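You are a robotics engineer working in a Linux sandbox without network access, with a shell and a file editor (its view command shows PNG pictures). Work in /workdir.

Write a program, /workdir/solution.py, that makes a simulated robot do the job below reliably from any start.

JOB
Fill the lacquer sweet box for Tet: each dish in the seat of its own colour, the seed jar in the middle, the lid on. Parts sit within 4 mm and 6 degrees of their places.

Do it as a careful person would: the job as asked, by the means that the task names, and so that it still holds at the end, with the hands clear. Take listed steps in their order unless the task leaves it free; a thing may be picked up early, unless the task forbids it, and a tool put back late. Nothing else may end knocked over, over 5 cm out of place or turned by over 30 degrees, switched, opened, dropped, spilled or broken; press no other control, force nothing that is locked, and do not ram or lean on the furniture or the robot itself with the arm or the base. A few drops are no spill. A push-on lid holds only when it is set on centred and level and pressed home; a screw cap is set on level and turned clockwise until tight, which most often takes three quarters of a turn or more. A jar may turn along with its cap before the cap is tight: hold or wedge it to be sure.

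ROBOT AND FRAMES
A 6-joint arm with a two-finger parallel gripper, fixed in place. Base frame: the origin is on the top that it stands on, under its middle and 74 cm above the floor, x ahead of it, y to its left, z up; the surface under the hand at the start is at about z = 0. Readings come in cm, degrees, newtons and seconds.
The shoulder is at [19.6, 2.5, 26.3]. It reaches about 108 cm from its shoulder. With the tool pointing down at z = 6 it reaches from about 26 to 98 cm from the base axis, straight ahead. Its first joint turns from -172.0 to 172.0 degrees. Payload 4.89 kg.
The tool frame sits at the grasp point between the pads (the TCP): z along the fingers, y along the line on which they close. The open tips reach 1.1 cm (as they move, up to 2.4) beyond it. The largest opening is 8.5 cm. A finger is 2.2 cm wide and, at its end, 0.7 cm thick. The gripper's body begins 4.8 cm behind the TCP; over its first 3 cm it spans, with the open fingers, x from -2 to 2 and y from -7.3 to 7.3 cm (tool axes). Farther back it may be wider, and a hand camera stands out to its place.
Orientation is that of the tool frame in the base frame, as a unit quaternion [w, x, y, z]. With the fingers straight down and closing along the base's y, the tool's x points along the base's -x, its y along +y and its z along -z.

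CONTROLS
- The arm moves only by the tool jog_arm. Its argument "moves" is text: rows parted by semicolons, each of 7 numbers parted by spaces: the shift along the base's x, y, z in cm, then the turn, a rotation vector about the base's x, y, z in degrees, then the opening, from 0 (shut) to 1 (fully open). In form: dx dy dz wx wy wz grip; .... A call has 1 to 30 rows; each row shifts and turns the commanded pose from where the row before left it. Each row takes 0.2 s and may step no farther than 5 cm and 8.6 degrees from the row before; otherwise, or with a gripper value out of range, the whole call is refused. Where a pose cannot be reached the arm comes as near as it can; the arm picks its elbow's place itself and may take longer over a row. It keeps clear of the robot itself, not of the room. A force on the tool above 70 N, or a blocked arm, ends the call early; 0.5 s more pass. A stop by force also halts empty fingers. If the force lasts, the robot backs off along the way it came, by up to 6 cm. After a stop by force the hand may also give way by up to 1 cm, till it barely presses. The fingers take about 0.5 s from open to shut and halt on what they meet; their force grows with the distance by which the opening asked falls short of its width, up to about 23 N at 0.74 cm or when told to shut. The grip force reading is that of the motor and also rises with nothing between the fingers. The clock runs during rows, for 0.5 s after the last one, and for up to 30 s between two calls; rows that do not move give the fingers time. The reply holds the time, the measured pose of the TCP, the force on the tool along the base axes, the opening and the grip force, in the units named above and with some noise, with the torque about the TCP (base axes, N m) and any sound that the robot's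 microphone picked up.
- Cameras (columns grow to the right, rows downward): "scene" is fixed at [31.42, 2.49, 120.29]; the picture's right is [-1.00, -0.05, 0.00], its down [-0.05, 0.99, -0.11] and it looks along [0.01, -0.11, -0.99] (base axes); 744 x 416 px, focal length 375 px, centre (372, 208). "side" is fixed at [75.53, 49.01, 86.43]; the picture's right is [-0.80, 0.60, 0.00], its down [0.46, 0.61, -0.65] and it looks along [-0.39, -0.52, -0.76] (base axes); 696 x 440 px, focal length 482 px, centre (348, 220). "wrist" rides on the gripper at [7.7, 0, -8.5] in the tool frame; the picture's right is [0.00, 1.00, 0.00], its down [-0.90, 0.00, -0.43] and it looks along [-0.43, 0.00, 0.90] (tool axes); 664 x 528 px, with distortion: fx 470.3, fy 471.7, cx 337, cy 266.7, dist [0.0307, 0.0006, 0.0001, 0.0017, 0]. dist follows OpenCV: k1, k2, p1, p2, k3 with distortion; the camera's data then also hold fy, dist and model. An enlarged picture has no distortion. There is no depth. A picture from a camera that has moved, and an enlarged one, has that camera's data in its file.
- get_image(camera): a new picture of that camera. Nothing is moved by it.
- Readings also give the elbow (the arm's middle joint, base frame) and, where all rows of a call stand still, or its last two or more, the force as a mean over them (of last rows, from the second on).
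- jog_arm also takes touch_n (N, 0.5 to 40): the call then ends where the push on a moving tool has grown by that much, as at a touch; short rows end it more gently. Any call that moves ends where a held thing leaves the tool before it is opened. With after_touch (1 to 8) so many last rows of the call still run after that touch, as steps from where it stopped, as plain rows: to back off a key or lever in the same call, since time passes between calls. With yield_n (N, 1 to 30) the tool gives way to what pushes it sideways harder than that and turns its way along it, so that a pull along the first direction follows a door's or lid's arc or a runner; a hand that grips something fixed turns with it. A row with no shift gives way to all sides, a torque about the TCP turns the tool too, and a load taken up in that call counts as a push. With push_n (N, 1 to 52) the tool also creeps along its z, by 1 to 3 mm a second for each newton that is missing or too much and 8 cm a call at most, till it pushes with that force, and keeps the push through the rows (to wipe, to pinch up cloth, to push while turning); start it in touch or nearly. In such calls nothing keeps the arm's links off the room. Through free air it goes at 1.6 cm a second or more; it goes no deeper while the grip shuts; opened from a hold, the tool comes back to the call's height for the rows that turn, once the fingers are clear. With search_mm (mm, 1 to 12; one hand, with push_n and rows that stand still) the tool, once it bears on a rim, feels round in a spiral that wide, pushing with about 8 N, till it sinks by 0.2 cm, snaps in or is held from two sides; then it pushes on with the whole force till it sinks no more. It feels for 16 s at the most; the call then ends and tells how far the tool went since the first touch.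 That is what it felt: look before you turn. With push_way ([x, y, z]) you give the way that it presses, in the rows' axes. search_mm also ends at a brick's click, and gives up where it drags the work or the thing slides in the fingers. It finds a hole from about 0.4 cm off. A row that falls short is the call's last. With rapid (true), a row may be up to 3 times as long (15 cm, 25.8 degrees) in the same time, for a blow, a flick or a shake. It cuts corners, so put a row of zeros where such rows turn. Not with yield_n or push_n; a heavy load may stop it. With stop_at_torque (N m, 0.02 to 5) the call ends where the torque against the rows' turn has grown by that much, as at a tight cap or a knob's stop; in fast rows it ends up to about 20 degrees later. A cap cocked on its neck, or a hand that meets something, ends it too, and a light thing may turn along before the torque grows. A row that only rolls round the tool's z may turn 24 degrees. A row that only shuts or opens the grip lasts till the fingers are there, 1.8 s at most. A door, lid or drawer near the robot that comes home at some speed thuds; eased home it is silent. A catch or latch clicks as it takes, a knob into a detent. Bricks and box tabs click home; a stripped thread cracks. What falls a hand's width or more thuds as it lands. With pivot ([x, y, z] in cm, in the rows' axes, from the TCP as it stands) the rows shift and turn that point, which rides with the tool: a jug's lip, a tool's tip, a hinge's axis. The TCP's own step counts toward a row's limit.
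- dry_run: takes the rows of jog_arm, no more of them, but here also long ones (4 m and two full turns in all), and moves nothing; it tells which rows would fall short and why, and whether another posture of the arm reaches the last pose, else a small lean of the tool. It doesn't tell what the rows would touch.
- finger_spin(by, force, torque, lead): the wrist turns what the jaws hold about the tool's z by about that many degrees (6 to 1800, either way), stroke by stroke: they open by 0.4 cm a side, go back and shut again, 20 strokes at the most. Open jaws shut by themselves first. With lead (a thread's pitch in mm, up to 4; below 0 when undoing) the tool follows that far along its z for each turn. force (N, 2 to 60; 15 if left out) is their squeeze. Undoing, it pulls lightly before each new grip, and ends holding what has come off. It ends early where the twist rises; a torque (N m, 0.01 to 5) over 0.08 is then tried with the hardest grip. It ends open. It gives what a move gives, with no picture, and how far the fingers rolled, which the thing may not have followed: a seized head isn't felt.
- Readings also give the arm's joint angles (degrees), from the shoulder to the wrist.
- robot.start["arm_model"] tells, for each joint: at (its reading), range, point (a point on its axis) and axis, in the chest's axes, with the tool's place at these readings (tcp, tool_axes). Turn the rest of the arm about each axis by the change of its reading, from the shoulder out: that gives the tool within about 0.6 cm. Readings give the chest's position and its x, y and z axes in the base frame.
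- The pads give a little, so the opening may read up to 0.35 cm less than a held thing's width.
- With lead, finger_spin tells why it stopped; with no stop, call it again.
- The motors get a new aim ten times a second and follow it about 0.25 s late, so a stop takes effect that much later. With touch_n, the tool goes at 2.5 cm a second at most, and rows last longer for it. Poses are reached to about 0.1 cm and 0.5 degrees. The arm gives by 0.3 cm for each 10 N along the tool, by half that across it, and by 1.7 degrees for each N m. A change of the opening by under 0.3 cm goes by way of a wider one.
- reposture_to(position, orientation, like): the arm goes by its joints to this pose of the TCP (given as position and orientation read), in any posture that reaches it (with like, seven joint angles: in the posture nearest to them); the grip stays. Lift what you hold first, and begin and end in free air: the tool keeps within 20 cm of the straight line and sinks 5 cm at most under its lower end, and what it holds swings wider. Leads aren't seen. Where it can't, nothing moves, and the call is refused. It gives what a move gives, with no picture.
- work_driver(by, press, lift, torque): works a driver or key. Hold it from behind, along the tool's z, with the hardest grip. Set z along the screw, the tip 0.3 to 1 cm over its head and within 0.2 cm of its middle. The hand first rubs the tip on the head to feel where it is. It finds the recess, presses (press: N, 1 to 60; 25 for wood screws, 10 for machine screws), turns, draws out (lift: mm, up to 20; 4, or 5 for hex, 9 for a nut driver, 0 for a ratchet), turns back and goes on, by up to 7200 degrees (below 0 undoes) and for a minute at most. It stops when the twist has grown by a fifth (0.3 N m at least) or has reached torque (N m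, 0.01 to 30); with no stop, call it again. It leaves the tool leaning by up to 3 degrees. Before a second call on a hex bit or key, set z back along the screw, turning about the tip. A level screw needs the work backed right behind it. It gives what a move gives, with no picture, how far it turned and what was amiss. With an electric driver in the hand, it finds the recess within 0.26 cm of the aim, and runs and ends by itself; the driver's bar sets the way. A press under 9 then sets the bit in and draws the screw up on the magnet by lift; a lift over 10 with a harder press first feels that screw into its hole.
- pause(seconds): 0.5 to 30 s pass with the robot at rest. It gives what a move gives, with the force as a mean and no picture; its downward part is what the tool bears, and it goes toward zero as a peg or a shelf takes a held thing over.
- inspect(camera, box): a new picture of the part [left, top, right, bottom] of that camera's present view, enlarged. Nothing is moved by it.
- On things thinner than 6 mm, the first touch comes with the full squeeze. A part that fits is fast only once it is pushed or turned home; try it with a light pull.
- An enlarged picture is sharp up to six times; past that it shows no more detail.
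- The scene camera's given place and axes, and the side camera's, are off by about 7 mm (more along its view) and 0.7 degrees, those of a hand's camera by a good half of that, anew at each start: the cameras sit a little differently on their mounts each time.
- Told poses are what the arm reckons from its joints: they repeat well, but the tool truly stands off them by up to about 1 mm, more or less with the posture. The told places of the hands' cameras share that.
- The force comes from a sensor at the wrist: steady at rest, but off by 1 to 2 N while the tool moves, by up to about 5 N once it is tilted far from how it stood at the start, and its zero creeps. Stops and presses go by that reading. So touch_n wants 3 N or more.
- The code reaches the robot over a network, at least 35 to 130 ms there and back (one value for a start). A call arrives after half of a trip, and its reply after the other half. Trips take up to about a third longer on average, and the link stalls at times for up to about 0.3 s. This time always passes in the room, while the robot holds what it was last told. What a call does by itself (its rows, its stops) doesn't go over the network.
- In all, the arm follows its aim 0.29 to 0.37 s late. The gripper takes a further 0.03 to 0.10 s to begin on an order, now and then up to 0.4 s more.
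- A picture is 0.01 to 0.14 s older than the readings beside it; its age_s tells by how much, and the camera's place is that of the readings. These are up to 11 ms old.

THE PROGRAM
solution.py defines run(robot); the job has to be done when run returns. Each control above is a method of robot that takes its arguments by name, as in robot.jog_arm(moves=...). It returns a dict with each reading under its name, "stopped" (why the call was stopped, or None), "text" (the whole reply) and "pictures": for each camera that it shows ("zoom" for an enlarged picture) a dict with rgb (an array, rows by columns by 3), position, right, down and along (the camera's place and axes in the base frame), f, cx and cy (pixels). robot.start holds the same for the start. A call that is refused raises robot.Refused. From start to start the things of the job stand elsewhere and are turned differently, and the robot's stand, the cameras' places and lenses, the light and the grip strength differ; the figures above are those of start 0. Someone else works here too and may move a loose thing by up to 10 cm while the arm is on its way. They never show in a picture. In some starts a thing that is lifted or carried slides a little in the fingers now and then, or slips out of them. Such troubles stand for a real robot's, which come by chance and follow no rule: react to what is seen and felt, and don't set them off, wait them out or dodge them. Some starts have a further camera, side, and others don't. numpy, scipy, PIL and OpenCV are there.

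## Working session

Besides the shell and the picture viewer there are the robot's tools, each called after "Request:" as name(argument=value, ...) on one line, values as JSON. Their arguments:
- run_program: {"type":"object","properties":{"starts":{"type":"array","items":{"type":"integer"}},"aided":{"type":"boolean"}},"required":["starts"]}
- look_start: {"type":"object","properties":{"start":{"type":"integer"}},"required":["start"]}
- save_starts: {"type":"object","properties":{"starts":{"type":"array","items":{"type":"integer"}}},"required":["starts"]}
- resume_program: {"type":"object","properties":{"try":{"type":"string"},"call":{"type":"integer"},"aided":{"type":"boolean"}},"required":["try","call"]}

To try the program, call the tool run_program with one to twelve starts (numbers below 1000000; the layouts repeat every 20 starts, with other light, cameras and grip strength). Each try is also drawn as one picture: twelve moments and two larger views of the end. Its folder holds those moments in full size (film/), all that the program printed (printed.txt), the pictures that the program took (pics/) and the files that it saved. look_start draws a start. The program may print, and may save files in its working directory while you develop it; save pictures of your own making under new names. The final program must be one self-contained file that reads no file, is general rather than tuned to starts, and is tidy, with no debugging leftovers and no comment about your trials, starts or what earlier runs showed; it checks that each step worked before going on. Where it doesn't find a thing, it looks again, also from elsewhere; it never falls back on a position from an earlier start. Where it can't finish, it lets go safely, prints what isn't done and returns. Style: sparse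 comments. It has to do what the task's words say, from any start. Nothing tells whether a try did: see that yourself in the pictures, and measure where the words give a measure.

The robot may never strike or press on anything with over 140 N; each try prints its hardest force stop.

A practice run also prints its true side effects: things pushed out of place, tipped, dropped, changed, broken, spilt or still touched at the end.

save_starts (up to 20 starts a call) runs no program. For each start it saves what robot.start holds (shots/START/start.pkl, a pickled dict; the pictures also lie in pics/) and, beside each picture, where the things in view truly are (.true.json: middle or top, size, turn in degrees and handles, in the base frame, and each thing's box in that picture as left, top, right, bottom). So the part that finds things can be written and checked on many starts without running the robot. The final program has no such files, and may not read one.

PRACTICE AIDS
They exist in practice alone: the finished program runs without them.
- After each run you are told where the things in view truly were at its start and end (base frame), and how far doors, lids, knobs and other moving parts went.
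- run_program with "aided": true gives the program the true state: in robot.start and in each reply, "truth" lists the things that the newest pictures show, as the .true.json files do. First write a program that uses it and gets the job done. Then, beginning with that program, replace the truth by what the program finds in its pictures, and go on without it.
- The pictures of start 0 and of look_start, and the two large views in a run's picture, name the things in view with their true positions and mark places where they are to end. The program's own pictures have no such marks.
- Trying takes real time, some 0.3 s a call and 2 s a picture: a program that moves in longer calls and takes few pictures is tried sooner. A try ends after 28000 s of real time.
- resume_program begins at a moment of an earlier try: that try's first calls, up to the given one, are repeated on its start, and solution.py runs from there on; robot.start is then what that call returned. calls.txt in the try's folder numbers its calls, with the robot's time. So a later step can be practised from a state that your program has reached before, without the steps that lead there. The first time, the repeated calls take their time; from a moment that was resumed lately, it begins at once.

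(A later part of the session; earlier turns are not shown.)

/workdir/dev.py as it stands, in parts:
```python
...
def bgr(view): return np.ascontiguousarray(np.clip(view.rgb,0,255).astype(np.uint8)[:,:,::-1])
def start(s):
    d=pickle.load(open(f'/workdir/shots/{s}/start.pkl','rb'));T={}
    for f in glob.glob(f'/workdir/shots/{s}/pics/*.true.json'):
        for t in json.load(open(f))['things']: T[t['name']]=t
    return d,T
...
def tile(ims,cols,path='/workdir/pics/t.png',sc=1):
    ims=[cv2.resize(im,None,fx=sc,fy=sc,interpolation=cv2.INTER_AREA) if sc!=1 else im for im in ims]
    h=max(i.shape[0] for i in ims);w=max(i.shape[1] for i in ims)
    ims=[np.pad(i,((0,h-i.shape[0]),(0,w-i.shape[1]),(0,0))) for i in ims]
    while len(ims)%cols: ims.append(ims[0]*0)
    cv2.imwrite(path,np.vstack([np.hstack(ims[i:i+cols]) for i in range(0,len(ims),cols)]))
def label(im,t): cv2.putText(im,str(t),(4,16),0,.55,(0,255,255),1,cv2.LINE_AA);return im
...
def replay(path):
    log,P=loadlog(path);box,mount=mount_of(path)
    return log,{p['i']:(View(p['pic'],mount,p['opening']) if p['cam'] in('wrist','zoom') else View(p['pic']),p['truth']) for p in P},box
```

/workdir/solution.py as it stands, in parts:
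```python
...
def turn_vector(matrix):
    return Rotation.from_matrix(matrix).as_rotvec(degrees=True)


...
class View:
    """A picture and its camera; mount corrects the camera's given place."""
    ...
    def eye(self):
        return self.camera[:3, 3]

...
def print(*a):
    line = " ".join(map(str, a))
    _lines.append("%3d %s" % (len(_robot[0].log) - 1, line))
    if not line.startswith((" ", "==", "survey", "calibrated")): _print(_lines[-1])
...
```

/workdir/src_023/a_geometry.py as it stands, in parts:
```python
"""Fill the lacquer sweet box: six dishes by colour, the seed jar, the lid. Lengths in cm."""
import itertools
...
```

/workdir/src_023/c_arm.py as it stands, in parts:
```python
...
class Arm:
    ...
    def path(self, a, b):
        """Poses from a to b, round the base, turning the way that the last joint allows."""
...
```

```bash
cd /workdir; for s in 0 9 5 17 1; do echo "--- $s"; grep -E "felt|corrected|not where|slipped" runs/025_start$s/trace.txt | sed 's/array//; s/  */ /g'; done
```

```text
--- 0
 64 felt blue dish 0.05 True lean 0 ('blue', ([ 0.13, -0.08, -0.02, 0.18])) [-0.5 -0.3 0.4]
 85 felt blue dish 0.03 True lean 32 ('blue', ([ 0.15, -0.09, -0.02, 0.51])) [-0.5 -1.1 2.2]
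103 felt blue dish 0.02 True lean 32 ('blue', ([ 0.13, -0.1 , -0.02, 0.39])) [-0.2 -1.8 2.6]
114 felt green dish 0.00 True lean 18 ('gree', ([ 0.11, -0.07, -0.02, 0.83])) [-0.4 0.9 0.5]
133 felt green dish -0.03 True lean 18 ('gree', ([ 0.16, -0.05, -0.02, 0.29])) [0.2 0.7 1.6]
155 felt pink dish 0.02 True lean 18 ('pink', ([ 0.14, -0.13, -0.02, 1.01])) [0.5 0.6 0.8]
173 felt pink dish 0.04 True lean 18 ('pink', ([ 0.08, -0.15, -0.02, 0.64])) [ 0.7 -0.6 2. ]
184 felt yellow dish 0.03 True lean 0 ('yell', ([ 5.14, 3.7 , -0.02, 16.25])) [ 0.2 -0.1 0.8]
187 the yellow dish is not where it was
198 felt yellow dish 0.01 True lean 10 ('yell', ([ 0.11, -0.12, -0.02, 0.42])) [ 0.1 -0.6 1.3]
216 felt yellow dish -0.01 True lean 10 ('yell', ([ 0.14, -0.02, -0.02, 0.31])) [ 0.2 -0.6 0.6]
227 felt white dish 0.02 True lean 0 ('whit', ([ 0.09, -0.12, -0.02, 0.29])) [0.3 0.1 1.1]
245 felt white dish -0.03 True lean 0 ('whit', ([ 0.15, -0.01, -0.02, 0.37])) [-0.1 0.7 0.8]
256 felt red dish -0.01 True lean 0 ('red ', ([ 0.15, -0.05, -0.02, 0.64])) [0.4 0.1 0.6]
274 felt red dish 0.04 True lean 0 ('red ', ([ 0.05, -0.05, -0.02, 0.41])) [0.1 0.2 0.6]
287 felt jar -0.05 True lean 10 ('seed', ([ 0.06, -0.04, -0.02, 0. ])) [-0.5 0.1 0.5]
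306 felt jar 0.04 True lean 10 ('seed', ([ 0.06, -0.1 , -0.02, -0. ])) [0.1 0.9 0.5]
--- 9
 61 felt blue dish 0.06 True lean 39 ('blue', ([ 0. , -0.02, -0.01, -0.11])) [-1.6 -1.2 0.3]
 80 felt blue dish 0.01 True lean 39 ('blue', ([ 0.12, -0.11, -0.01, 0.77])) [ 0.5 -0.5 1.2]
 91 felt green dish -0.02 True lean 18 ('gree', ([ 0.14, -0.04, -0.01, 0.57])) [-0.6 -0.2 1.2]
109 felt green dish 0.01 True lean 18 ('gree', ([ 0.04, -0.19, -0.01, 0.72])) [-0.9 -0.5 0.5]
120 felt pink dish -0.03 True lean 18 ('pink', ([ 0.08, -0.17, -0.01, 0.42])) [-0.7 -0.7 -0.5]
138 felt pink dish -0.01 True lean 18 ('pink', ([ 0.09, -0.07, -0.01, -0.04])) [ 0. -0.3 0. ]
150 felt yellow dish -0.01 True lean 0 ('yell', ([ 0.11, 0.04, -0.01, -0.46])) [-0.1 -0.4 1.3]
168 felt yellow dish -0.04 True lean 0 ('yell', ([ 0.2 , -0.03, -0.01, 0.78])) [ 1.1 -0.8 0.9]
179 felt white dish -0.01 True lean 0 ('whit', ([ 0.1 , 0.02, -0.01, 0.67])) [-0.1 0.1 1.1]
198 felt white dish 0.03 True lean 1 ('whit', ([ 0.11, -0.13, -0.01, -0.05])) [ 0.3 -0.9 0.9]
209 felt red dish -0.04 True lean 0 ('red ', ([ 0.14, -0.11, -0.01, 0.65])) [-0.3 -0.1 3.4]
227 felt red dish 0.02 True lean 0 ('red ', ([ 0.1 , -0.12, -0.01, 0.75])) [0.9 0. 0.4]
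240 felt jar 0.00 True lean 10 ('seed', ([ 0.1 , -0.08, -0.01, -0. ])) [0.8 0.2 2. ]
258 felt jar 0.04 True lean 10 ('seed', ([ 0.11, -0.15, -0.01, 0. ])) [-0.6 0.1 0.3]
--- 5
 76 felt yellow dish 0.01 True lean 0 ('yell', ([-0.04, -0.06, -0.03, 0.01])) [ 0.4 -0.1 0.8]
 94 felt yellow dish 0.05 True lean 0 ('yell', ([-0.16, -0.18, -0.03, -0.36])) [0. 0.2 1.7]
116 felt green dish -0.00 True lean 10 ('gree', ([-0.05, -0.14, -0.03, -0.56])) [0.8 0.2 1.3]
150 felt green dish 0.05 True lean 9 ('gree', ([-0.01, -0.15, -0.03, 0.16])) [0.1 0.1 0.9]
161 felt red dish 0.01 True lean 10 ('red ', ([ 0.01, -0.09, -0.03, 0.43])) [ 0. -0.2 1.4]
182 felt red dish 0.04 True lean 9 ('red ', ([-0.04, -0.09, -0.03, -0.19])) [-0.1 -0.5 2.2]
216 felt blue dish 0.03 True lean 10 ('blue', ([-0.11, -0.14, -0.03, -0.12])) [-0.4 0.2 0.9]
238 felt white dish 0.05 True lean 10 ('whit', ([-0.02, -0.04, -0.03, -0.42])) [ 0.8 -0.3 1.3]
256 felt white dish 0.06 True lean 10 ('whit', ([-0.14, -0.07, -0.03, 0.6 ])) [ 0.6 -0.1 1.2]
267 felt pink dish 0.05 True lean 0 ('pink', ([-0.01, -0.09, -0.03, -0.33])) [ 0.1 -0.3 0.8]
285 felt pink dish 0.05 True lean 0 ('pink', ([-0.09, -0.12, -0.03, 0.73])) [ 0.2 -0.3 1. ]
298 felt jar 0.06 True lean 10 ('seed', ([-0.15, -0.07, -0.03, 0. ])) [-0.1 0.3 1.3]
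316 felt jar 0.08 True lean 10 ('seed', ([-0.08, -0.11, -0.03, -0. ])) [-0.1 -0.1 0.9]
--- 17
 63 felt blue dish 0.04 True lean 39 ('blue', ([ 0.1 , 0.13, -0.06, 0.38])) [0.7 0. 1.8]
 81 felt blue dish 0.03 True lean 39 ('blue', ([ 0.21, 0.02, -0.06, 0.47])) [-0.5 -1.2 2.2]
 92 felt green dish 0.03 True lean 18 ('gree', ([ 0.16, 0.12, -0.06, -0.27])) [-0.5 -0.4 0.5]
110 felt green dish 0.06 True lean 18 ('gree', ([ 0.19, 0.08, -0.06, 0.29])) [-0.5 0.6 0.8]
132 felt pink dish 0.05 True lean 10 ('pink', ([ 0.09, 0.03, -0.06, 0.17])) [-0.1 -0.9 1.2]
150 felt pink dish 0.04 True lean 10 ('pink', ([ 0.21, 0.02, -0.06, -0.11])) [ 0. -0.8 0.7]
161 felt yellow dish 0.01 True lean 0 ('yell', ([ 0.2 , -0.07, -0.06, 0.45])) [-0.3 0.5 0.4]
179 felt yellow dish 0.05 True lean 0 ('yell', ([ 0.22, -0.01, -0.06, -0.51])) [-0.6 -0.1 0.8]
190 felt white dish 0.02 True lean 0 ('whit', ([ 0.15, 0.03, -0.06, -0.4 ])) [-0.6 0.2 1.8]
208 felt white dish 0.03 True lean 0 ('whit', ([ 0.11, 0.04, -0.06, 0.68])) [-0.4 1.2 1.4]
219 felt red dish 0.03 True lean 0 ('red ', ([ 0.16, 0.11, -0.06, 0.32])) [-0.3 -0.4 0.4]
237 felt red dish 0.04 True lean 0 ('red ', ([ 0.1 , 0.01, -0.06, -0.6 ])) [-0.8 0.2 0.7]
250 felt jar -0.00 True lean 10 ('seed', ([ 0.21, 0.01, -0.06, 0. ])) [-0.4 0.5 1. ]
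268 felt jar 0.04 True lean 10 ('seed', ([ 0.12, 0.02, -0.06, 0. ])) [0.2 0.8 1.6]
--- 1
 61 felt blue dish -0.01 True lean 32 ('blue', ([-0.09, 0.06, -0.01, 0. ])) [-0.2 1.2 -0.4]
 79 felt blue dish 0.03 True lean 33 ('blue', ([-0.08, 0.12, -0.01, -0.02])) [-0.5 -0.1 -0.2]
100 felt green dish -0.16 True lean 18 ('gree', ([-0.03, 0.06, -0.01, 0.32])) [-0.3 0.6 1.1]
118 felt green dish -0.13 True lean 16 ('gree', ([-0.18, 0.11, -0.01, -0.06])) [0.3 0. 1.1]
134 felt pink dish -0.14 True lean 18 ('pink', ([-0.09, 0.09, -0.01, -0.24])) [-0.6 1.1 1.3]
153 the pink dish is not where it was
171 felt pink dish -0.08 True lean 0 ('pink', ([-0.09, 0.04, -0.01, 0.04])) [-0.8 0.2 0.7]
193 felt pink dish -0.07 True lean 10 ('pink', ([-0.15, 0.05, -0.01, -0. ])) [-0.8 0.1 0.9]
215 felt pink dish -0.07 True lean 11 ('pink', ([-0.19, 0.17, -0.01, 0.22])) [-0.7 0. 0.3]
227 felt yellow dish -0.09 True lean 0 ('yell', ([-0.09, 0.15, -0.01, 0.25])) [-0.7 -0.4 0.9]
245 felt yellow dish -0.04 True lean 0 ('yell', ([-0.06, 0.14, -0.01, 0.08])) [-0.1 0.5 0.1]
256 felt white dish -0.10 True lean 0 ('whit', ([ 0.01, 0.05, -0.01, 0.14])) [0.2 0.1 0.1]
274 felt white dish -0.09 True lean 1 ('whit', ([-0.12, 0.06, -0.01, 0.06])) [0.2 0.7 0.7]
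285 felt red dish -0.08 True lean 0 ('red ', ([-0.05, 0.17, -0.01, 0.42])) [-0.5 0.5 0.7]
303 felt red dish -0.12 True lean 0 ('red ', ([-0.11, 0.01, -0.01, -0.21])) [-0.3 -0.2 0.1]
316 felt jar -0.06 True lean 10 ('seed', ([-0.1 , 0.07, -0.01, 0. ])) [-0.5 0.6 -0.1]
323 the jar slipped from the fingers
335 felt jar -0.10 True lean 10 ('seed', ([-0.1 , 0.13, -0.01, 0. ])) [ 0.7 -0.3 0.3]
353 felt jar -0.13 True lean 10 ('seed', ([-0.1 , 0.05, -0.01, -0. ])) [0.1 0.9 0.7]
```

```bash
cd /workdir && sed -n '/^ 79 /,/^215 /p' runs/025_start1/trace.txt | sed 's/array//; s/  */ /g' | cut -c1-200
```

```text
 79 felt blue dish 0.03 True lean 33 ('blue', ([-0.08, 0.12, -0.01, -0.02])) [-0.5 -0.1 -0.2]
 82 box 0.51 0.36 [-0.02 -0.02 0.03]
 92 scan -117.46167281134257 1636
 94 == green dish [-10.6 -8.8 0. -12.3 -13.3 -10.2] ('gree', ([-0.03, -0.2 , -0.22, 0.51]))
 95 move True (90, -18) cost 17 6.6 clear 12.2
 98 measure green dish 0.74 1.00 [ 0.16 -0.24 0.27 -0. 0. -0.24]
 98 levels [-0.86 -0.06] ['0.75']
 98 near ('gree', ([-0.03, 0.06, -0.01, 0.32]))
100 felt green dish -0.16 True lean 18 ('gree', ([-0.03, 0.06, -0.01, 0.32])) [-0.3 0.6 1.1]
103 still 0.71 1.00
106 closed 0.56 [-0.02 -0.01 -0. -0. 0. 0. ] 0.03908915762863809
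109 held 0.56 0.39 [ 0.03 0.05 -0.35 1.57 -0.23 0.23] 5.28
109 box 0.49 0.29 [-0.03 -0.01 0. ]
112 held 0.56 0.77 [-0.02 0.01 0.01 -0. -0.11 0.01] 5.28
112 box 0.51 0.20 [ 0.02 -0. -0.07]
114 down [-0.03 -0.02 0.05 0.25 -0.15 0.06] [-0.7 0.4 0.6]
118 felt green dish -0.13 True lean 16 ('gree', ([-0.18, 0.11, -0.01, -0.06])) [0.3 0. 1.1]
121 box 0.52 0.29 [-0.01 0.01 -0.06]
123 == pink dish [ -8. -15. -16.7 -15.3 0. -14.7] ('pink', ([-0.22, -0.24, -0.36, -0.07]))
126 spot [ 53.41 -10.91]
128 move False (90, -18) cost 16 6.6 clear 19.3
132 measure pink dish 0.94 1.00 [ 0.28 -0.22 0.36 -0. -0. -0.17]
132 levels [-0.8 0. ] ['0.91']
132 near ('pink', ([-0.09, 0.09, -0.01, -0.24]))
134 felt pink dish -0.14 True lean 18 ('pink', ([-0.09, 0.09, -0.01, -0.24])) [-0.6 1.1 1.3]
137 still 0.86 1.00
140 closed 0.88 [-0.01 0.01 -0. -0. 0. 0.11] -0.006301284934424979
144 down [-0.02 -0.01 0.8 -0.03 -0.21 -0.2 ] [0.9 0.7 0.2]
149 == pink dish [ -9.3 -16.2 -18.7 -17. 0. -15. ] ('pink', ([-0.42, 0.12, 0.18, -0.53]))
150 move True (90, 10) cost 31 6.6 clear 25.1
153 measure pink dish 0.03 1.00 [-0.68 -0. 0.46 -0. -0. 0.27]
153 the pink dish is not where it was
155 box 0.56 0.75 [ 0.03 -0.01 0.12]
157 == pink dish [ -6.6 -10.3 -12.5 -11.2 0. -9.2] ('pink', ([-0.31, 0.04, 0.43, -0. ]))
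164 spot [49.6 10.34]
166 move False (90, 0) cost 60 6.6 clear 25.8
169 measure pink dish 0.87 1.00 [-0.18 0.12 -0.42 0. -0. 0.01]
169 levels [-0.02 0.78] ['0.57']
169 near ('pink', ([-0.09, 0.04, -0.01, 0.04]))
171 felt pink dish -0.08 True lean 0 ('pink', ([-0.09, 0.04, -0.01, 0.04])) [-0.8 0.2 0.7]
174 still 0.88 1.00
177 closed 0.87 [-0. 0.01 0. 0. -0. -0.19] 0.015068864397164414
181 down [ 0.03 0.01 0.77 -0.2 -0.2 -0.11] [-0.1 0.4 0.3]
186 == pink dish [ -9.6 -13.7 -16.9 -14.7 0. -12.3] ('pink', ([-0.21, -0. , 0.19, -0.21]))
187 move True (90, 10) cost 16 6.6 clear 24.5
191 measure pink dish 0.93 1.00 [-0.03 -0.1 -0.17 -0. -0. 0.22]
191 levels [-0.03 0.77] ['0.80']
191 near ('pink', ([-0.15, 0.05, -0.01, -0. ]))
193 felt pink dish -0.07 True lean 10 ('pink', ([-0.15, 0.05, -0.01, -0. ])) [-0.8 0.1 0.9]
196 still 0.89 1.00
199 closed 0.86 [-0.01 -0.01 -0. -0. 0. 0.04] 0.04361444944597722
202 held 0.86 1.02 [-0. 0. -0.01 -0. 0. -0. ] 5.28
202 box 0.48 0.14 [-0.03 0.01 0.32]
205 held 0.80 0.96 [ 0. 0. -0. -0. 0. -0.] 5.28
205 box 0.52 0.11 [ 0. -0. -0.11]
207 down [-0.01 -0.07 0.65 -0.62 -0.17 0.24] [0. 0.2 0.1]
209 held 0.64 0.54 [ 0.01 0.06 -0.58 1.02 0.2 -0.02] 5.28
209 box 0.55 0.11 [-0.02 -0. -0.01]
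211 down [ 0.02 0. 0.01 0.03 -0.01 -0.39] [-0.5 0.4 -0.1]
215 felt pink dish -0.07 True lean 11 ('pink', ([-0.19, 0.17, -0.01, 0.22])) [-0.7 0. 0.3]
```

```bash
cd /workdir && cat t43.py; python3 t43.py 025_start1 55 104 | cut -c1-220
```

```text
import pickle,sys,numpy as np
log=pickle.load(open(f'runs/{sys.argv[1]}/log.pkl','rb'))
for i in range(int(sys.argv[2]),int(sys.argv[3])+1):
    n,kw,r=log[i]
    if n!='jog_arm': continue
    rows=np.array([x.split() for x in kw['moves'].split(';')],float)
    ex=[l for l in r['text'].split('\n') if l.split(':')[0] not in ("time","position","orientation","force","torque","opening","gripper_force","joint angles","elbow","chest position","chest axes","mean force","joints allow a turn about the tool's z of")]
    print(i,len(rows),rows[:,:3].sum(0).round(2),kw.get('touch_n'),r['time'],r['position'],r['force'],r['opening'],'|',r['stopped'],'|',[e for e in ex if str(r['stopped']) not in e])
57 26 [ 0.61 -2.61 -8.39] None 95.7 [48.41, -43.66, 10.82] [-0.2, 0.8, -1.3] 6.6 | None | []
58 4 [ 2.38 -5.51  0.  ] 6 98.9 [50.8, -49.15, 10.85] [0.0, 0.9, -0.9] 6.6 | None | []
60 7 [-0.19  0.21 -3.22] None 101.4 [50.62, -48.91, 7.6] [-0.3, 0.7, -0.8] 4.51 | None | []
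61 16 [ 0.   0.  -2.9] 3.5 104.3 [50.59, -48.92, 6.02] [-0.2, 1.2, -0.4] 4.51 | stopped in row 11: the force on the tool changed by as much as was asked; the commanded pose now lies on the row's line, as far along as the
62 5 [ 0.02 -0.02  2.01] None 106.1 [50.59, -48.92, 7.99] [-0.3, 1.1, -1.2] 4.51 | None | []
63 3 [ 0.    0.   -1.31] None 107.5 [50.56, -48.93, 6.72] [0.1, 0.7, -1.2] 6.6 | None | []
65 10 [ 0.03 -0.05 -2.52] 5 110.4 [50.59, -49.01, 4.14] [0.4, 0.5, -0.3] 6.6 | None | []
66 3 [0. 0. 0.] None 112.0 [50.59, -49.0, 4.16] [0.6, 1.3, -0.2] 5.28 | None | []
68 9 [0.   0.   6.78] None 114.8 [50.57, -49.0, 10.96] [0.1, 0.5, -2.0] 5.28 | None | []
69 24 [-24.01  40.26   0.  ] None 120.4 [26.59, -8.72, 10.91] [-0.1, -0.2, -2.3] 5.28 | None | []
71 2 [ 0.15 -0.22  0.33] None 122.2 [26.72, -8.96, 11.25] [-0.6, 0.2, -3.3] 5.28 | None | []
72 11 [ 0.   0.  -2.8] 4 125.2 [26.73, -8.96, 8.48] [-0.8, -0.1, -2.6] 5.28 | None | []
74 2 [ 0.01  0.05 -0.06] None 126.6 [26.74, -8.95, 8.43] [-0.3, 0.4, -2.5] 5.28 | None | []
75 18 [ 0.   0.  -2.8] 4 129.9 [26.76, -8.92, 6.55] [-0.2, -0.3, 5.1] 5.28 | stopped in row 14: the force on the tool changed by as much as was asked; the commanded pose now lies on the row's line, as far along as the to
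76 3 [0. 0. 0.] None 131.9 [26.76, -8.91, 6.55] [-0.5, -0.4, -1.4] 6.12 | None | []
77 8 [0. 0. 5.] None 134.3 [26.75, -8.91, 11.56] [-0.5, -0.5, -1.8] 6.12 | None | []
78 5 [-0.02  0.01 -2.37] None 136.1 [26.74, -8.9, 9.17] [0.1, 0.2, -1.3] 4.51 | None | []
79 16 [ 0.   0.  -2.9] 3.5 138.9 [26.76, -8.9, 7.61] [-0.5, -0.1, -0.2] 4.51 | stopped in row 11: the force on the tool changed by as much as was asked; the commanded pose now lies on the row's line, as far along as the 
80 5 [-0.02 -0.01  1.97] None 140.7 [26.73, -8.89, 9.63] [-0.2, -0.3, -1.9] 4.51 | None | []
81 2 [0.  0.  1.5] None 141.9 [26.75, -8.86, 11.1] [-0.6, 0.0, -1.3] 4.51 | None | []
83 26 [ 8.27 -7.22 30.91] None 148.3 [34.98, -16.12, 41.95] [-0.7, 2.7, 0.8] 8.52 | None | []
85 7 [ 4.21 -2.57 -0.26] None 150.6 [39.14, -18.69, 41.74] [-1.0, 4.0, 0.6] 8.52 | None | []
87 8 [-4.33  1.57  5.29] None 153.2 [34.84, -17.12, 47.01] [-0.9, 3.2, 1.2] 8.52 | None | []
89 8 [-3.99  3.85 -4.36] None 155.7 [30.86, -13.29, 42.6] [-0.2, 4.0, 0.9] 8.52 | None | []
91 10 [ 4.35 -1.57 -5.28] None 158.7 [35.19, -14.92, 37.36] [-0.9, 3.3, 1.7] 8.52 | None | []
93 21 [-11.83 -30.24 -18.06] None 164.8 [23.35, -45.15, 19.36] [-0.1, 2.0, 0.1] 8.52 | None | []
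96 13 [-0.42 -2.54 -8.52] None 169.0 [22.96, -47.7, 10.79] [-0.4, 1.5, -0.2] 6.6 | None | []
97 4 [-1.48 -5.82  0.  ] 6 172.2 [21.46, -53.48, 10.8] [-0.6, 1.0, -0.2] 6.6 | None | []
99 5 [-0.04  0.27 -2.25] None 174.3 [21.43, -53.23, 8.52] [-0.8, 1.1, 1.0] 4.51 | None | []
100 16 [ 0.   0.  -2.9] 3.5 177.3 [21.45, -53.23, 6.79] [-0.3, 0.6, 1.1] 4.51 | stopped in row 12: the force on the tool changed by as much as was asked; the commanded pose now lies on the row's line, as far along as the
101 5 [-0.03  0.02  2.16] None 179.1 [21.39, -53.2, 8.97] [-0.2, 0.7, 0.1] 4.51 | None | []
102 3 [ 0.    0.   -1.32] None 180.5 [21.41, -53.22, 7.58] [0.0, 1.4, 0.2] 6.6 | None | []
104 10 [ 0.01 -0.   -2.48] 5 183.4 [21.38, -53.21, 5.14] [0.2, 1.0, 1.3] 6.6 | None | []
```

```bash
cd /workdir && cat dev.py | head -60; cat > t56.py <<'E'
import pickle,sys,numpy as np
import solution as S
np.set_printoptions(precision=2,suppress=True,linewidth=200)
log=pickle.load(open(f'runs/{sys.argv[1]}/log.pkl','rb'))
last=None
for i,(n,kw,r) in enumerate(log):
    if n=='jog_arm' or n=='start': last=r
    if n=='get_image' and kw['camera']=='wrist' and int(sys.argv[2])<=i<=int(sys.argv[3]):
        v=S.View(r['pictures']['wrist'],opening=5)
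        print(i,v.hand[:3,3]-last['position'], last['position'], r.get('position'), [k for k in r if k not in('pictures','text','truth')][:3])
E
python3 t56.py 025_start1 50 160
```

```text
import pickle, json, glob, time, sys
exec(''.join(open(f).read() for f in sorted(glob.glob('/workdir/src/[a-d]_*.py'))))
np.set_printoptions(precision=2,suppress=True,linewidth=200)
def truth_pose(t):
    c=t['centre'];z=c[2]-t['size'][2]/2
    return upright(c[0],c[1],z,t['yaw']-90)
def shape_of(n): return DISH if 'dish' in n else BOX if 'sweet box' in n else JAR if 'jar' in n else LID if 'lid' in n else None
def draw(im,view,shape,m,col=(255,255,0)):
    for a,b,f in zip(apply(m,shape.middle-shape.half*.6),apply(m,shape.middle+shape.half*.6),shape.face@m[:3,:3].T):
        if (view.eye-a)@f>0: cv2.line(im,*[tuple(np.round(view.project(q)*16).astype(int).tolist()) for q in (a,b)],col,1,cv2.LINE_AA,4)
def bgr(view): return np.ascontiguousarray(np.clip(view.rgb,0,255).astype(np.uint8)[:,:,::-1])
def start(s):
    d=pickle.load(open(f'/workdir/shots/{s}/start.pkl','rb'));T={}
    for f in glob.glob(f'/workdir/shots/{s}/pics/*.true.json'):
        for t in json.load(open(f))['things']: T[t['name']]=t
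    return d,T
def loadlog(path):
    log=pickle.load(open(glob.glob(f'/workdir/runs/{path}/log.pkl')[0],'rb'));out=[];op=8.5;T={}
    for i,(n,kw,r) in enumerate(log):
        op=r.get('opening',op);T={**T,**{t['name']:t for t in r.get('truth',[])}}
        for cam,p in r.get('pictures',{}).items(): out.append(dict(i=i,cam=cam,pic=p,opening=op,truth=T,fresh=[t['name'] for t in r.get('truth',[])]))
    return log,out
def tile(ims,cols,path='/workdir/pics/t.png',sc=1):
    ims=[cv2.resize(im,None,fx=sc,fy=sc,interpolation=cv2.INTER_AREA) if sc!=1 else im for im in ims]
    h=max(i.shape[0] for i in ims);w=max(i.shape[1] for i in ims)
    ims=[np.pad(i,((0,h-i.shape[0]),(0,w-i.shape[1]),(0,0))) for i in ims]
    while len(ims)%cols: ims.append(ims[0]*0)
    cv2.imwrite(path,np.vstack([np.hstack(ims[i:i+cols]) for i in range(0,len(ims),cols)]))
def label(im,t): cv2.putText(im,str(t),(4,16),0,.55,(0,255,255),1,cv2.LINE_AA);return im
def mount_of(path):
    import re
    import os
    f=f'/workdir/runs/{path}/trace.txt'
    l=[x for x in open(f if os.path.exists(f) else f.replace('trace','printed')) if 'calibrated' in x][-1]
    a,b=[np.array(x.split(),float) for x in re.findall(r'\[(.*?)\]',l)];return step_pose(a),step_pose(b)
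def replay(path):
    log,P=loadlog(path);box,mount=mount_of(path)
    return log,{p['i']:(View(p['pic'],mount,p['opening']) if p['cam'] in('wrist','zoom') else View(p['pic']),p['truth']) for p in P},box
51 [-0.09  0.18 -0.21] [36.63, -14.97, 42.61] None ['stopped', 'taken']
53 [-0.1   0.17 -0.14] [41.16, -13.57, 37.32] None ['stopped', 'taken']
55 [-0.13  0.23 -0.12] [47.79, -41.03, 19.23] None ['stopped', 'taken']
59 [ 0.08  0.06 -0.  ] [50.8, -49.15, 10.85] None ['stopped', 'taken']
64 [0.09 0.1  0.02] [50.56, -48.93, 6.72] None ['stopped', 'taken']
67 [0.09 0.1  0.04] [50.59, -49.0, 4.16] None ['stopped', 'taken']
70 [-0.08  0.24  0.03] [26.59, -8.72, 10.91] None ['stopped', 'taken']
73 [-0.06  0.26  0.04] [26.73, -8.96, 8.48] None ['stopped', 'taken']
82 [-0.07  0.25 -0.01] [26.75, -8.86, 11.1] None ['stopped', 'taken']
84 [-0.06  0.15 -0.17] [34.98, -16.12, 41.95] None ['stopped', 'taken']
86 [-0.05  0.14 -0.16] [39.14, -18.69, 41.74] None ['stopped', 'taken']
88 [-0.07  0.14 -0.17] [34.84, -17.12, 47.01] None ['stopped', 'taken']
90 [-0.07  0.17 -0.19] [30.86, -13.29, 42.6] None ['stopped', 'taken']
92 [-0.07  0.18 -0.2 ] [35.19, -14.92, 37.36] None ['stopped', 'taken']
94 [-0.03  0.23 -0.15] [23.35, -45.15, 19.36] None ['stopped', 'taken']
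98 [ 0.01  0.2  -0.14] [21.46, -53.48, 10.8] None ['stopped', 'taken']
103 [ 0.    0.21 -0.12] [21.41, -53.22, 7.58] None ['stopped', 'taken']
106 [ 0.03  0.23 -0.15] [21.38, -53.21, 5.16] None ['stopped', 'taken']
109 [ 0.02  0.17 -0.15] [30.17, -2.56, 11.14] None ['stopped', 'taken']
112 [ 0.03  0.16 -0.12] [30.04, -2.44, 8.41] None ['stopped', 'taken']
121 [ 0.04  0.15 -0.15] [29.97, -2.46, 11.19] None ['stopped', 'taken']
123 [-0.02  0.24 -0.16] [22.37, -33.21, 19.26] None ['stopped', 'taken']
126 [-0.26  0.15 -0.08] [48.48, -10.4, 26.17] None ['stopped', 'taken']
132 [ 0.05  0.15 -0.14] [18.41, -40.12, 10.79] None ['stopped', 'taken']
137 [ 0.03  0.14 -0.14] [18.22, -39.73, 7.62] None ['stopped', 'taken']
140 [ 0.01  0.14 -0.14] [18.24, -39.74, 5.19] None ['stopped', 'taken']
149 [-0.22  0.13 -0.1 ] [46.33, -10.18, 19.29] None ['stopped', 'taken']
153 [-0.16  0.26 -0.05] [53.36, -11.11, 11.11] None ['stopped', 'taken']
155 [-0.15  0.23 -0.  ] [38.09, -8.44, 19.02] None ['stopped', 'taken']
157 [-0.2   0.12 -0.11] [46.54, -10.34, 19.14] None ['stopped', 'taken']
160 [-0.22  0.13 -0.07] [48.71, -10.32, 26.1] None ['stopped', 'taken']
```

```bash
cd /workdir && cat > t56.py <<'E'
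import pickle,sys,numpy as np
import solution as S
from scipy.spatial.transform import Rotation as R
np.set_printoptions(precision=3,suppress=True,linewidth=200)
for run in sys.argv[1:]:
  log=pickle.load(open(f'runs/{run}/log.pkl','rb'))
  last=None;A=[];b=[];ang=[]
  for i,(n,kw,r) in enumerate(log):
    if n=='jog_arm' or n=='start': last=r
    if n=='get_image' and kw['camera']=='wrist':
        v=S.View(r['pictures']['wrist'],opening=5)
        w,x,y,z=last['orientation'];M=R.from_quat([x,y,z,w]).as_matrix()
        d=v.hand[:3,3]-last['position']
        if np.linalg.norm(d)>0.6: continue
        A.append(np.c_[np.eye(3),M]);b.append(d);ang.append(S.turn_vector(M.T@v.hand[:3,:3]))
  A=np.vstack(A);b=np.hstack(b)
  for name,cols in (('base',[0,1,2]),('tool',[3,4,5]),('both',range(6))):
    x=np.linalg.lstsq(A[:,list(cols)],b,rcond=None)[0];print(run,name,x,(b-A[:,list(cols)]@x).reshape(-1,3).std(0))
  print('  ang',np.mean(ang,0),np.std(ang,0))
E
python3 t56.py 025_start1 025_start0 025_start9 025_start5 025_start17
```

```text
025_start1 base [-0.092  0.15  -0.094] [0.095 0.086 0.057]
025_start1 tool [ 0.194 -0.013  0.072] [0.034 0.031 0.021]
025_start1 both [-0.08   0.106 -0.035  0.151  0.009  0.037] [0.017 0.015 0.019]
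  ang [-0.045 -0.024 -0.036] [0.094 0.089 0.06 ]
025_start0 base [ 0.097 -0.098 -0.001] [0.02  0.023 0.02 ]
025_start0 tool [-0.028  0.02  -0.015] [0.026 0.033 0.023]
025_start0 both [ 0.093 -0.098 -0.041 -0.001  0.001 -0.044] [0.015 0.018 0.02 ]
  ang [ 0.017 -0.017 -0.028] [0.065 0.072 0.055]
025_start9 base [ 0.141 -0.049 -0.001] [0.019 0.023 0.02 ]
025_start9 tool [-0.023  0.013 -0.006] [0.024 0.03  0.023]
025_start9 both [ 0.14  -0.054 -0.034  0.003  0.01  -0.037] [0.015 0.018 0.02 ]
  ang [ 0.015 -0.021 -0.058] [0.071 0.072 0.05 ]
025_start5 base [-0.066 -0.118  0.002] [0.017 0.022 0.022]
025_start5 tool [ 0.    -0.048 -0.   ] [0.032 0.029 0.022]
025_start5 both [-0.064 -0.118 -0.028  0.004 -0.012 -0.034] [0.016 0.016 0.019]
  ang [ 0.008 -0.04   0.061] [0.087 0.086 0.051]
025_start17 base [ 0.172  0.089 -0.018] [0.021 0.027 0.015]
025_start17 tool [ 0.021  0.051 -0.019] [0.052 0.046 0.018]
025_start17 both [ 0.171  0.089 -0.059 -0.001 -0.015 -0.047] [0.016 0.016 0.015]
  ang [ 0.018 -0.021  0.082] [0.072 0.052 0.044]
```

```bash
cd /workdir && ls -d runs/0{12,13,14,15,16,17,18,19,20,21,22,23,24}_* | wc -l; python3 - <<'E'
import glob,os,subprocess
seen={}
for d in sorted(glob.glob('runs/0[12]*_start*')):
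    if os.path.exists(d+'/log.pkl') and os.path.getsize(d+'/log.pkl')>6e7: seen[d.split('start')[1]]=os.path.basename(d)
print(subprocess.run(['python3','t56.py',*seen.values()],capture_output=True,text=True).stdout.count('both'))
print('\n'.join(l for l in subprocess.run(['python3','t56.py',*seen.values()],capture_output=True,text=True).stdout.split('\n') if 'both' in l))
E
```

```text
57
28
025_start0 both [ 0.093 -0.098 -0.041 -0.001  0.001 -0.044] [0.015 0.018 0.02 ]
022_start10 both [-0.154 -0.127 -0.057  0.002 -0.002 -0.039] [0.016 0.015 0.017]
019_start13 both [ 0.086 -0.133 -0.055 -0.     0.006 -0.051] [0.015 0.016 0.013]
015_start16 both [ 0.017  0.157 -0.032 -0.002 -0.013 -0.029] [0.015 0.017 0.017]
018_start18 both [ 0.057 -0.115 -0.032  0.003  0.013 -0.04 ] [0.018 0.015 0.021]
010_start21 both [-0.144 -0.035 -0.033  0.002  0.003 -0.029] [0.013 0.014 0.012]
017_start3 both [ 0.095 -0.092 -0.033  0.004 -0.012 -0.034] [0.017 0.015 0.016]
020_start4 both [ 0.128  0.06  -0.044  0.002  0.002 -0.047] [0.016 0.016 0.017]
019_start8 both [ 0.006 -0.176 -0.06  -0.008 -0.004 -0.055] [0.017 0.017 0.018]
025_start9 both [ 0.14  -0.054 -0.034  0.003  0.01  -0.037] [0.015 0.018 0.02 ]
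017_start2 both [ 0.016  0.149 -0.042  0.002  0.001 -0.04 ] [0.014 0.017 0.014]
014_start14 both [-0.068  0.15  -0.042  0.002 -0.021 -0.035] [0.018 0.015 0.019]
025_start5 both [-0.064 -0.118 -0.028  0.004 -0.012 -0.034] [0.016 0.016 0.019]
025_start1 both [-0.08   0.106 -0.035  0.151  0.009  0.037] [0.017 0.015 0.019]
014_start11 both [ 0.073  0.17  -0.059  0.    -0.004 -0.047] [0.017 0.015 0.014]
017_start6 both [-0.     0.151 -0.046  0.001 -0.005 -0.043] [0.016 0.015 0.019]
014_start7 both [-0.055  0.171 -0.063 -0.001 -0.003 -0.052] [0.015 0.014 0.014]
015_start12 both [-0.068  0.133 -0.04   0.001  0.002 -0.041] [0.015 0.015 0.018]
023_start15 both [ 0.178 -0.008 -0.06  -0.002  0.005 -0.052] [0.016 0.017 0.018]
025_start17 both [ 0.171  0.089 -0.059 -0.001 -0.015 -0.047] [0.016 0.016 0.015]
015_start19 both [ 0.061 -0.107 -0.027  0.005  0.008 -0.033] [0.015 0.014 0.015]
018_start38 both [-0.136 -0.023 -0.042  0.    -0.003 -0.042] [0.016 0.018 0.017]
024_start100 both [-0.174 -0.05  -0.046 -0.001 -0.003 -0.037] [0.016 0.018 0.018]
024_start101 both [-0.129  0.156 -0.064 -0.003 -0.004 -0.05 ] [0.016 0.017 0.02 ]
024_start102 both [-0.195  0.018 -0.056  0.    -0.001 -0.039] [0.016 0.016 0.016]
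024_start106 both [ 0.158  0.062 -0.044  0.004  0.001 -0.034] [0.016 0.015 0.02 ]
024_start112 both [-0.109 -0.168 -0.059  0.005  0.005 -0.042] [0.016 0.015 0.019]
024_start114 both [-0.043  0.144 -0.041  0.    -0.005 -0.043] [0.016 0.017 0.022]
```

```bash
cd /workdir && ls -d runs/*_start1; python3 t56.py $(ls -d runs/0[12]*_start1 | xargs -n1 basename) 2>&1 | grep -E "both|ang"; python3 - <<'E'
import pickle,glob,numpy as np
import solution as S
from scipy.spatial.transform import Rotation as R
np.set_printoptions(precision=3,suppress=True,linewidth=200)
for f in sorted(glob.glob('shots/*/start.pkl'),key=lambda f:int(f.split('/')[1])):
    r=pickle.load(open(f,'rb'));p=r['pictures']['wrist']
    v=S.View(p,opening=5);w,x,y,z=r['orientation'];M=R.from_quat([x,y,z,w]).as_matrix()
    print(f.split('/')[1],M.T@(v.hand[:3,3]-r['position']),S.turn_vector(M.T@v.hand[:3,:3]),p['f'],p['rgb'].shape)
E
```

```text
runs/008_start1
runs/014_start1
runs/025_start1
014_start1 both [-0.08   0.105 -0.039  0.145  0.005  0.028] [0.015 0.015 0.019]
  ang [-0.041 -0.024 -0.045] [0.08  0.091 0.058]
025_start1 both [-0.08   0.106 -0.035  0.151  0.009  0.037] [0.017 0.015 0.019]
  ang [-0.045 -0.024 -0.036] [0.094 0.089 0.06 ]
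0 [-0.108 -0.081  0.001] [ 0.058  0.08  -0.056] 470.3 (528, 664, 3)
1 [0.204 0.11  0.045] [ 0.005 -0.111 -0.008] 470.3 (528, 664, 3)
2 [0.002 0.155 0.023] [-0.032 -0.009 -0.015] 470.3 (528, 664, 3)
3 [-0.098 -0.118  0.022] [-0.01   0.015  0.07 ] 470.3 (528, 664, 3)
4 [-0.118  0.077 -0.006] [ 0.054 -0.009 -0.07 ] 470.3 (528, 664, 3)
5 [ 0.054 -0.137 -0.004] [ 0.098 -0.106  0.019] 470.3 (528, 664, 3)
6 [-0.018  0.154  0.001] [-0.013  0.079  0.057] 470.3 (528, 664, 3)
7 [ 0.059  0.206 -0.01 ] [-0.034 -0.075 -0.008] 470.3 (528, 664, 3)
8 [-0.    -0.201  0.009] [ 0.088  0.066 -0.017] 470.3 (528, 664, 3)
9 [-0.132 -0.066  0.01 ] [ 0.087  0.034 -0.085] 470.3 (528, 664, 3)
10 [ 0.152 -0.108  0.012] [-0.028 -0.028 -0.002] 470.3 (528, 664, 3)
11 [-0.075  0.192  0.005] [ 0.057 -0.037  0.001] 470.3 (528, 664, 3)
12 [ 0.064  0.14  -0.024] [ 0.063 -0.18  -0.068] 470.3 (528, 664, 3)
13 [-0.072 -0.12  -0.013] [ 0.069 -0.056 -0.104] 470.3 (528, 664, 3)
14 [0.049 0.13  0.011] [ 0.027 -0.099  0.12 ] 470.3 (528, 664, 3)
15 [-0.163  0.005  0.017] [ 0.037 -0.021 -0.116] 470.3 (528, 664, 3)
16 [-0.006  0.15   0.014] [ 0.029 -0.042  0.076] 470.3 (528, 664, 3)
17 [-0.179  0.09  -0.008] [-0.047 -0.06   0.075] 470.3 (528, 664, 3)
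18 [-0.058 -0.137  0.011] [ 0.093  0.079 -0.051] 470.3 (528, 664, 3)
19 [-0.045 -0.108  0.004] [ 0.027  0.104 -0.042] 470.3 (528, 664, 3)
```

Request:
save_starts(starts=[200,201,202,203,204,205,206,207,208,209,210,211,212,213,214,215,216,217,218,219])

```text
shots/200: start.pkl, pics/000_scene.true.json, pics/000_wrist.true.json, pics/000_side.true.json
shots/201: start.pkl, pics/000_scene.true.json, pics/000_wrist.true.json, pics/000_side.true.json
shots/202: start.pkl, pics/000_scene.true.json, pics/000_wrist.true.json, pics/000_side.true.json
shots/203: start.pkl, pics/000_scene.true.json, pics/000_wrist.true.json, pics/000_side.true.json
shots/204: start.pkl, pics/000_scene.true.json, pics/000_wrist.true.json, pics/000_side.true.json
shots/205: start.pkl, pics/000_scene.true.json, pics/000_wrist.true.json, pics/000_side.true.json
shots/206: start.pkl, pics/000_scene.true.json, pics/000_wrist.true.json, pics/000_side.true.json
shots/207: start.pkl, pics/000_scene.true.json, pics/000_wrist.true.json, pics/000_side.true.json
shots/208: start.pkl, pics/000_scene.true.json, pics/000_wrist.true.json, pics/000_side.true.json
shots/209: start.pkl, pics/000_scene.true.json, pics/000_wrist.true.json, pics/000_side.true.json
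shots/210: start.pkl, pics/000_scene.true.json, pics/000_wrist.true.json, pics/000_side.true.json
shots/211: start.pkl, pics/000_scene.true.json, pics/000_wrist.true.json, pics/000_side.true.json
shots/212: start.pkl, pics/000_scene.true.json, pics/000_wrist.true.json, pics/000_side.true.json
shots/213: start.pkl, pics/000_scene.true.json, pics/000_wrist.true.json, pics/000_side.true.json
shots/214: start.pkl, pics/000_scene.true.json, pics/000_wrist.true.json, pics/000_side.true.json
shots/215: start.pkl, pics/000_scene.true.json, pics/000_wrist.true.json, pics/000_side.true.json
shots/216: start.pkl, pics/000_scene.true.json, pics/000_wrist.true.json, pics/000_side.true.json
shots/217: start.pkl, pics/000_scene.true.json, pics/000_wrist.true.json, pics/000_side.true.json
shots/218: start.pkl, pics/000_scene.true.json, pics/000_wrist.true.json, pics/000_side.true.json
shots/219: start.pkl, pics/000_scene.true.json, pics/000_wrist.true.json, pics/000_side.true.json
```

Request:
save_starts(starts=[41,61,81,121,141,5022,5023,5024,5025,5026,777007,777008,777009,777010,777011,777012,777013,777014,777015,777016])

```text
shots/41: start.pkl, pics/000_scene.true.json, pics/000_wrist.true.json, pics/000_side.true.json
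shots/61: start.pkl, pics/000_scene.true.json, pics/000_wrist.true.json, pics/000_side.true.json
shots/81: start.pkl, pics/000_scene.true.json, pics/000_wrist.true.json, pics/000_side.true.json
shots/121: start.pkl, pics/000_scene.true.json, pics/000_wrist.true.json, pics/000_side.true.json
shots/141: start.pkl, pics/000_scene.true.json, pics/000_wrist.true.json, pics/000_side.true.json
shots/5022: start.pkl, pics/000_scene.true.json, pics/000_wrist.true.json, pics/000_side.true.json
shots/5023: start.pkl, pics/000_scene.true.json, pics/000_wrist.true.json, pics/000_side.true.json
shots/5024: start.pkl, pics/000_scene.true.json, pics/000_wrist.true.json, pics/000_side.true.json
shots/5025: start.pkl, pics/000_scene.true.json, pics/000_wrist.true.json, pics/000_side.true.json
shots/5026: start.pkl, pics/000_scene.true.json, pics/000_wrist.true.json, pics/000_side.true.json
shots/777007: start.pkl, pics/000_scene.true.json, pics/000_wrist.true.json, pics/000_side.true.json
shots/777008: start.pkl, pics/000_scene.true.json, pics/000_wrist.true.json, pics/000_side.true.json
shots/777009: start.pkl, pics/000_scene.true.json, pics/000_wrist.true.json, pics/000_side.true.json
shots/777010: start.pkl, pics/000_scene.true.json, pics/000_wrist.true.json, pics/000_side.true.json
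shots/777011: start.pkl, pics/000_scene.true.json, pics/000_wrist.true.json, pics/000_side.true.json
shots/777012: start.pkl, pics/000_scene.true.json, pics/000_wrist.true.json, pics/000_side.true.json
shots/777013: start.pkl, pics/000_scene.true.json, pics/000_wrist.true.json, pics/000_side.true.json
shots/777014: start.pkl, pics/000_scene.true.json, pics/000_wrist.true.json, pics/000_side.true.json
shots/777015: start.pkl, pics/000_scene.true.json, pics/000_wrist.true.json, pics/000_side.true.json
shots/777016: start.pkl, pics/000_scene.true.json, pics/000_wrist.true.json, pics/000_side.true.json
```

```bash
cd /workdir && python3 - <<'E'
import pickle,glob,numpy as np
import solution as S
from scipy.spatial.transform import Rotation as R
np.set_printoptions(precision=3,suppress=True,linewidth=200)
for f in sorted(glob.glob('shots/*/start.pkl'),key=lambda f:int(f.split('/')[1])):
    s=int(f.split('/')[1])
    if s<20: continue
    r=pickle.load(open(f,'rb'));p=r['pictures']['wrist']
    v=S.View(p,opening=5);w,x,y,z=r['orientation'];M=R.from_quat([x,y,z,w]).as_matrix()
    d=M.T@(v.hand[:3,3]-r['position'])
    print(s,d,'%.2f'%np.linalg.norm(d[:2]),p['f'],p['rgb'].shape[0],list(r['pictures']))
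E
```

```text
41 [-0.108  0.13  -0.017] 0.17 470.3 528 ['scene', 'wrist', 'side']
61 [-0.149 -0.12   0.002] 0.19 470.3 528 ['scene', 'wrist', 'side']
81 [-0.02   0.11  -0.029] 0.11 470.3 528 ['scene', 'wrist', 'side']
121 [0.048 0.118 0.039] 0.13 470.3 528 ['scene', 'wrist', 'side']
141 [ 0.159 -0.055 -0.022] 0.17 470.3 528 ['scene', 'wrist', 'side']
200 [0.076 0.156 0.015] 0.17 470.3 528 ['scene', 'wrist', 'side']
201 [-0.197 -0.042  0.022] 0.20 470.3 528 ['scene', 'wrist', 'side']
202 [ 0.044  0.152 -0.016] 0.16 470.3 528 ['scene', 'wrist', 'side']
203 [-0.103 -0.096  0.006] 0.14 470.3 528 ['scene', 'wrist', 'side']
204 [-0.008 -0.116  0.002] 0.12 470.3 528 ['scene', 'wrist', 'side']
205 [-0.187 -0.055  0.024] 0.19 470.3 528 ['scene', 'wrist', 'side']
206 [-0.046 -0.162 -0.016] 0.17 470.3 528 ['scene', 'wrist', 'side']
207 [ 0.102  0.091 -0.007] 0.14 470.3 528 ['scene', 'wrist', 'side']
208 [ 0.116 -0.05   0.006] 0.13 470.3 528 ['scene', 'wrist', 'side']
209 [-0.061 -0.125 -0.03 ] 0.14 470.3 528 ['scene', 'wrist', 'side']
210 [-0.142  0.059  0.009] 0.15 470.3 528 ['scene', 'wrist', 'side']
211 [ 0.139 -0.109  0.029] 0.18 470.3 528 ['scene', 'wrist', 'side']
212 [0.185 0.077 0.007] 0.20 470.3 528 ['scene', 'wrist', 'side']
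213 [-0.12  -0.006  0.02 ] 0.12 470.3 528 ['scene', 'wrist', 'side']
214 [0.093 0.178 0.034] 0.20 470.3 528 ['scene', 'wrist', 'side']
215 [ 0.11 -0.14 -0.01] 0.18 470.3 528 ['scene', 'wrist', 'side']
216 [-0.038  0.185  0.012] 0.19 470.3 528 ['scene', 'wrist', 'side']
217 [-0.043 -0.132  0.006] 0.14 470.3 528 ['scene', 'wrist', 'side']
218 [ 0.191 -0.008  0.031] 0.19 470.3 528 ['scene', 'wrist', 'side']
219 [-0.135 -0.015 -0.005] 0.14 470.3 528 ['scene', 'wrist', 'side']
5022 [-0.081 -0.168  0.001] 0.19 470.3 528 ['scene', 'wrist', 'side']
5023 [ 0.118 -0.163  0.009] 0.20 470.3 528 ['scene', 'wrist', 'side']
5024 [-0.081 -0.093 -0.019] 0.12 470.3 528 ['scene', 'wrist', 'side']
5025 [-0.138  0.16   0.043] 0.21 470.3 528 ['scene', 'wrist', 'side']
5026 [ 0.168 -0.144  0.048] 0.22 470.3 528 ['scene', 'wrist', 'side']
777007 [ 0.044 -0.117 -0.004] 0.12 470.3 528 ['scene', 'wrist', 'side']
777008 [-0.127  0.033  0.003] 0.13 470.3 528 ['scene', 'wrist', 'side']
777009 [0.009 0.127 0.03 ] 0.13 470.3 528 ['scene', 'wrist', 'side']
777010 [0.094 0.108 0.024] 0.14 470.3 528 ['scene', 'wrist', 'side']
777011 [ 0.07  -0.124  0.01 ] 0.14 470.3 528 ['scene', 'wrist', 'side']
777012 [-0.145  0.144  0.015] 0.20 470.3 528 ['scene', 'wrist', 'side']
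777013 [0.134 0.022 0.002] 0.14 470.3 528 ['scene', 'wrist', 'side']
777014 [ 0.128 -0.132  0.029] 0.18 470.3 528 ['scene', 'wrist', 'side']
777015 [ 0.122 -0.136 -0.027] 0.18 470.3 528 ['scene', 'wrist', 'side']
777016 [ 0.098  0.109 -0.001] 0.15 470.3 528 ['scene', 'wrist', 'side']
```

```bash
cd /workdir && cat > t57.py <<'E'
from dev import *
log,V,box=replay('025_start1')
ims=[]
for i in (149,153,157,169):
    v,T=V[i];print(i,T['pink sweet dish']['centre'],T['pink sweet dish']['yaw'],T['seed jar']['centre'])
    ims.append(label(bgr(v),i))
tile(ims,2,sc=0.8)
E
python3 t57.py
```

```text
149 [53.4, -10.9, 1.8] -60.0 [48.1, -1.0, 2.8]
153 [62.5, -13.5, 1.8] -56.0 [48.1, -1.0, 2.8]
157 [62.5, -13.5, 1.8] -56.0 [48.1, -1.0, 2.8]
169 [62.5, -13.5, 1.8] -56.0 [48.1, -1.0, 2.8]
```

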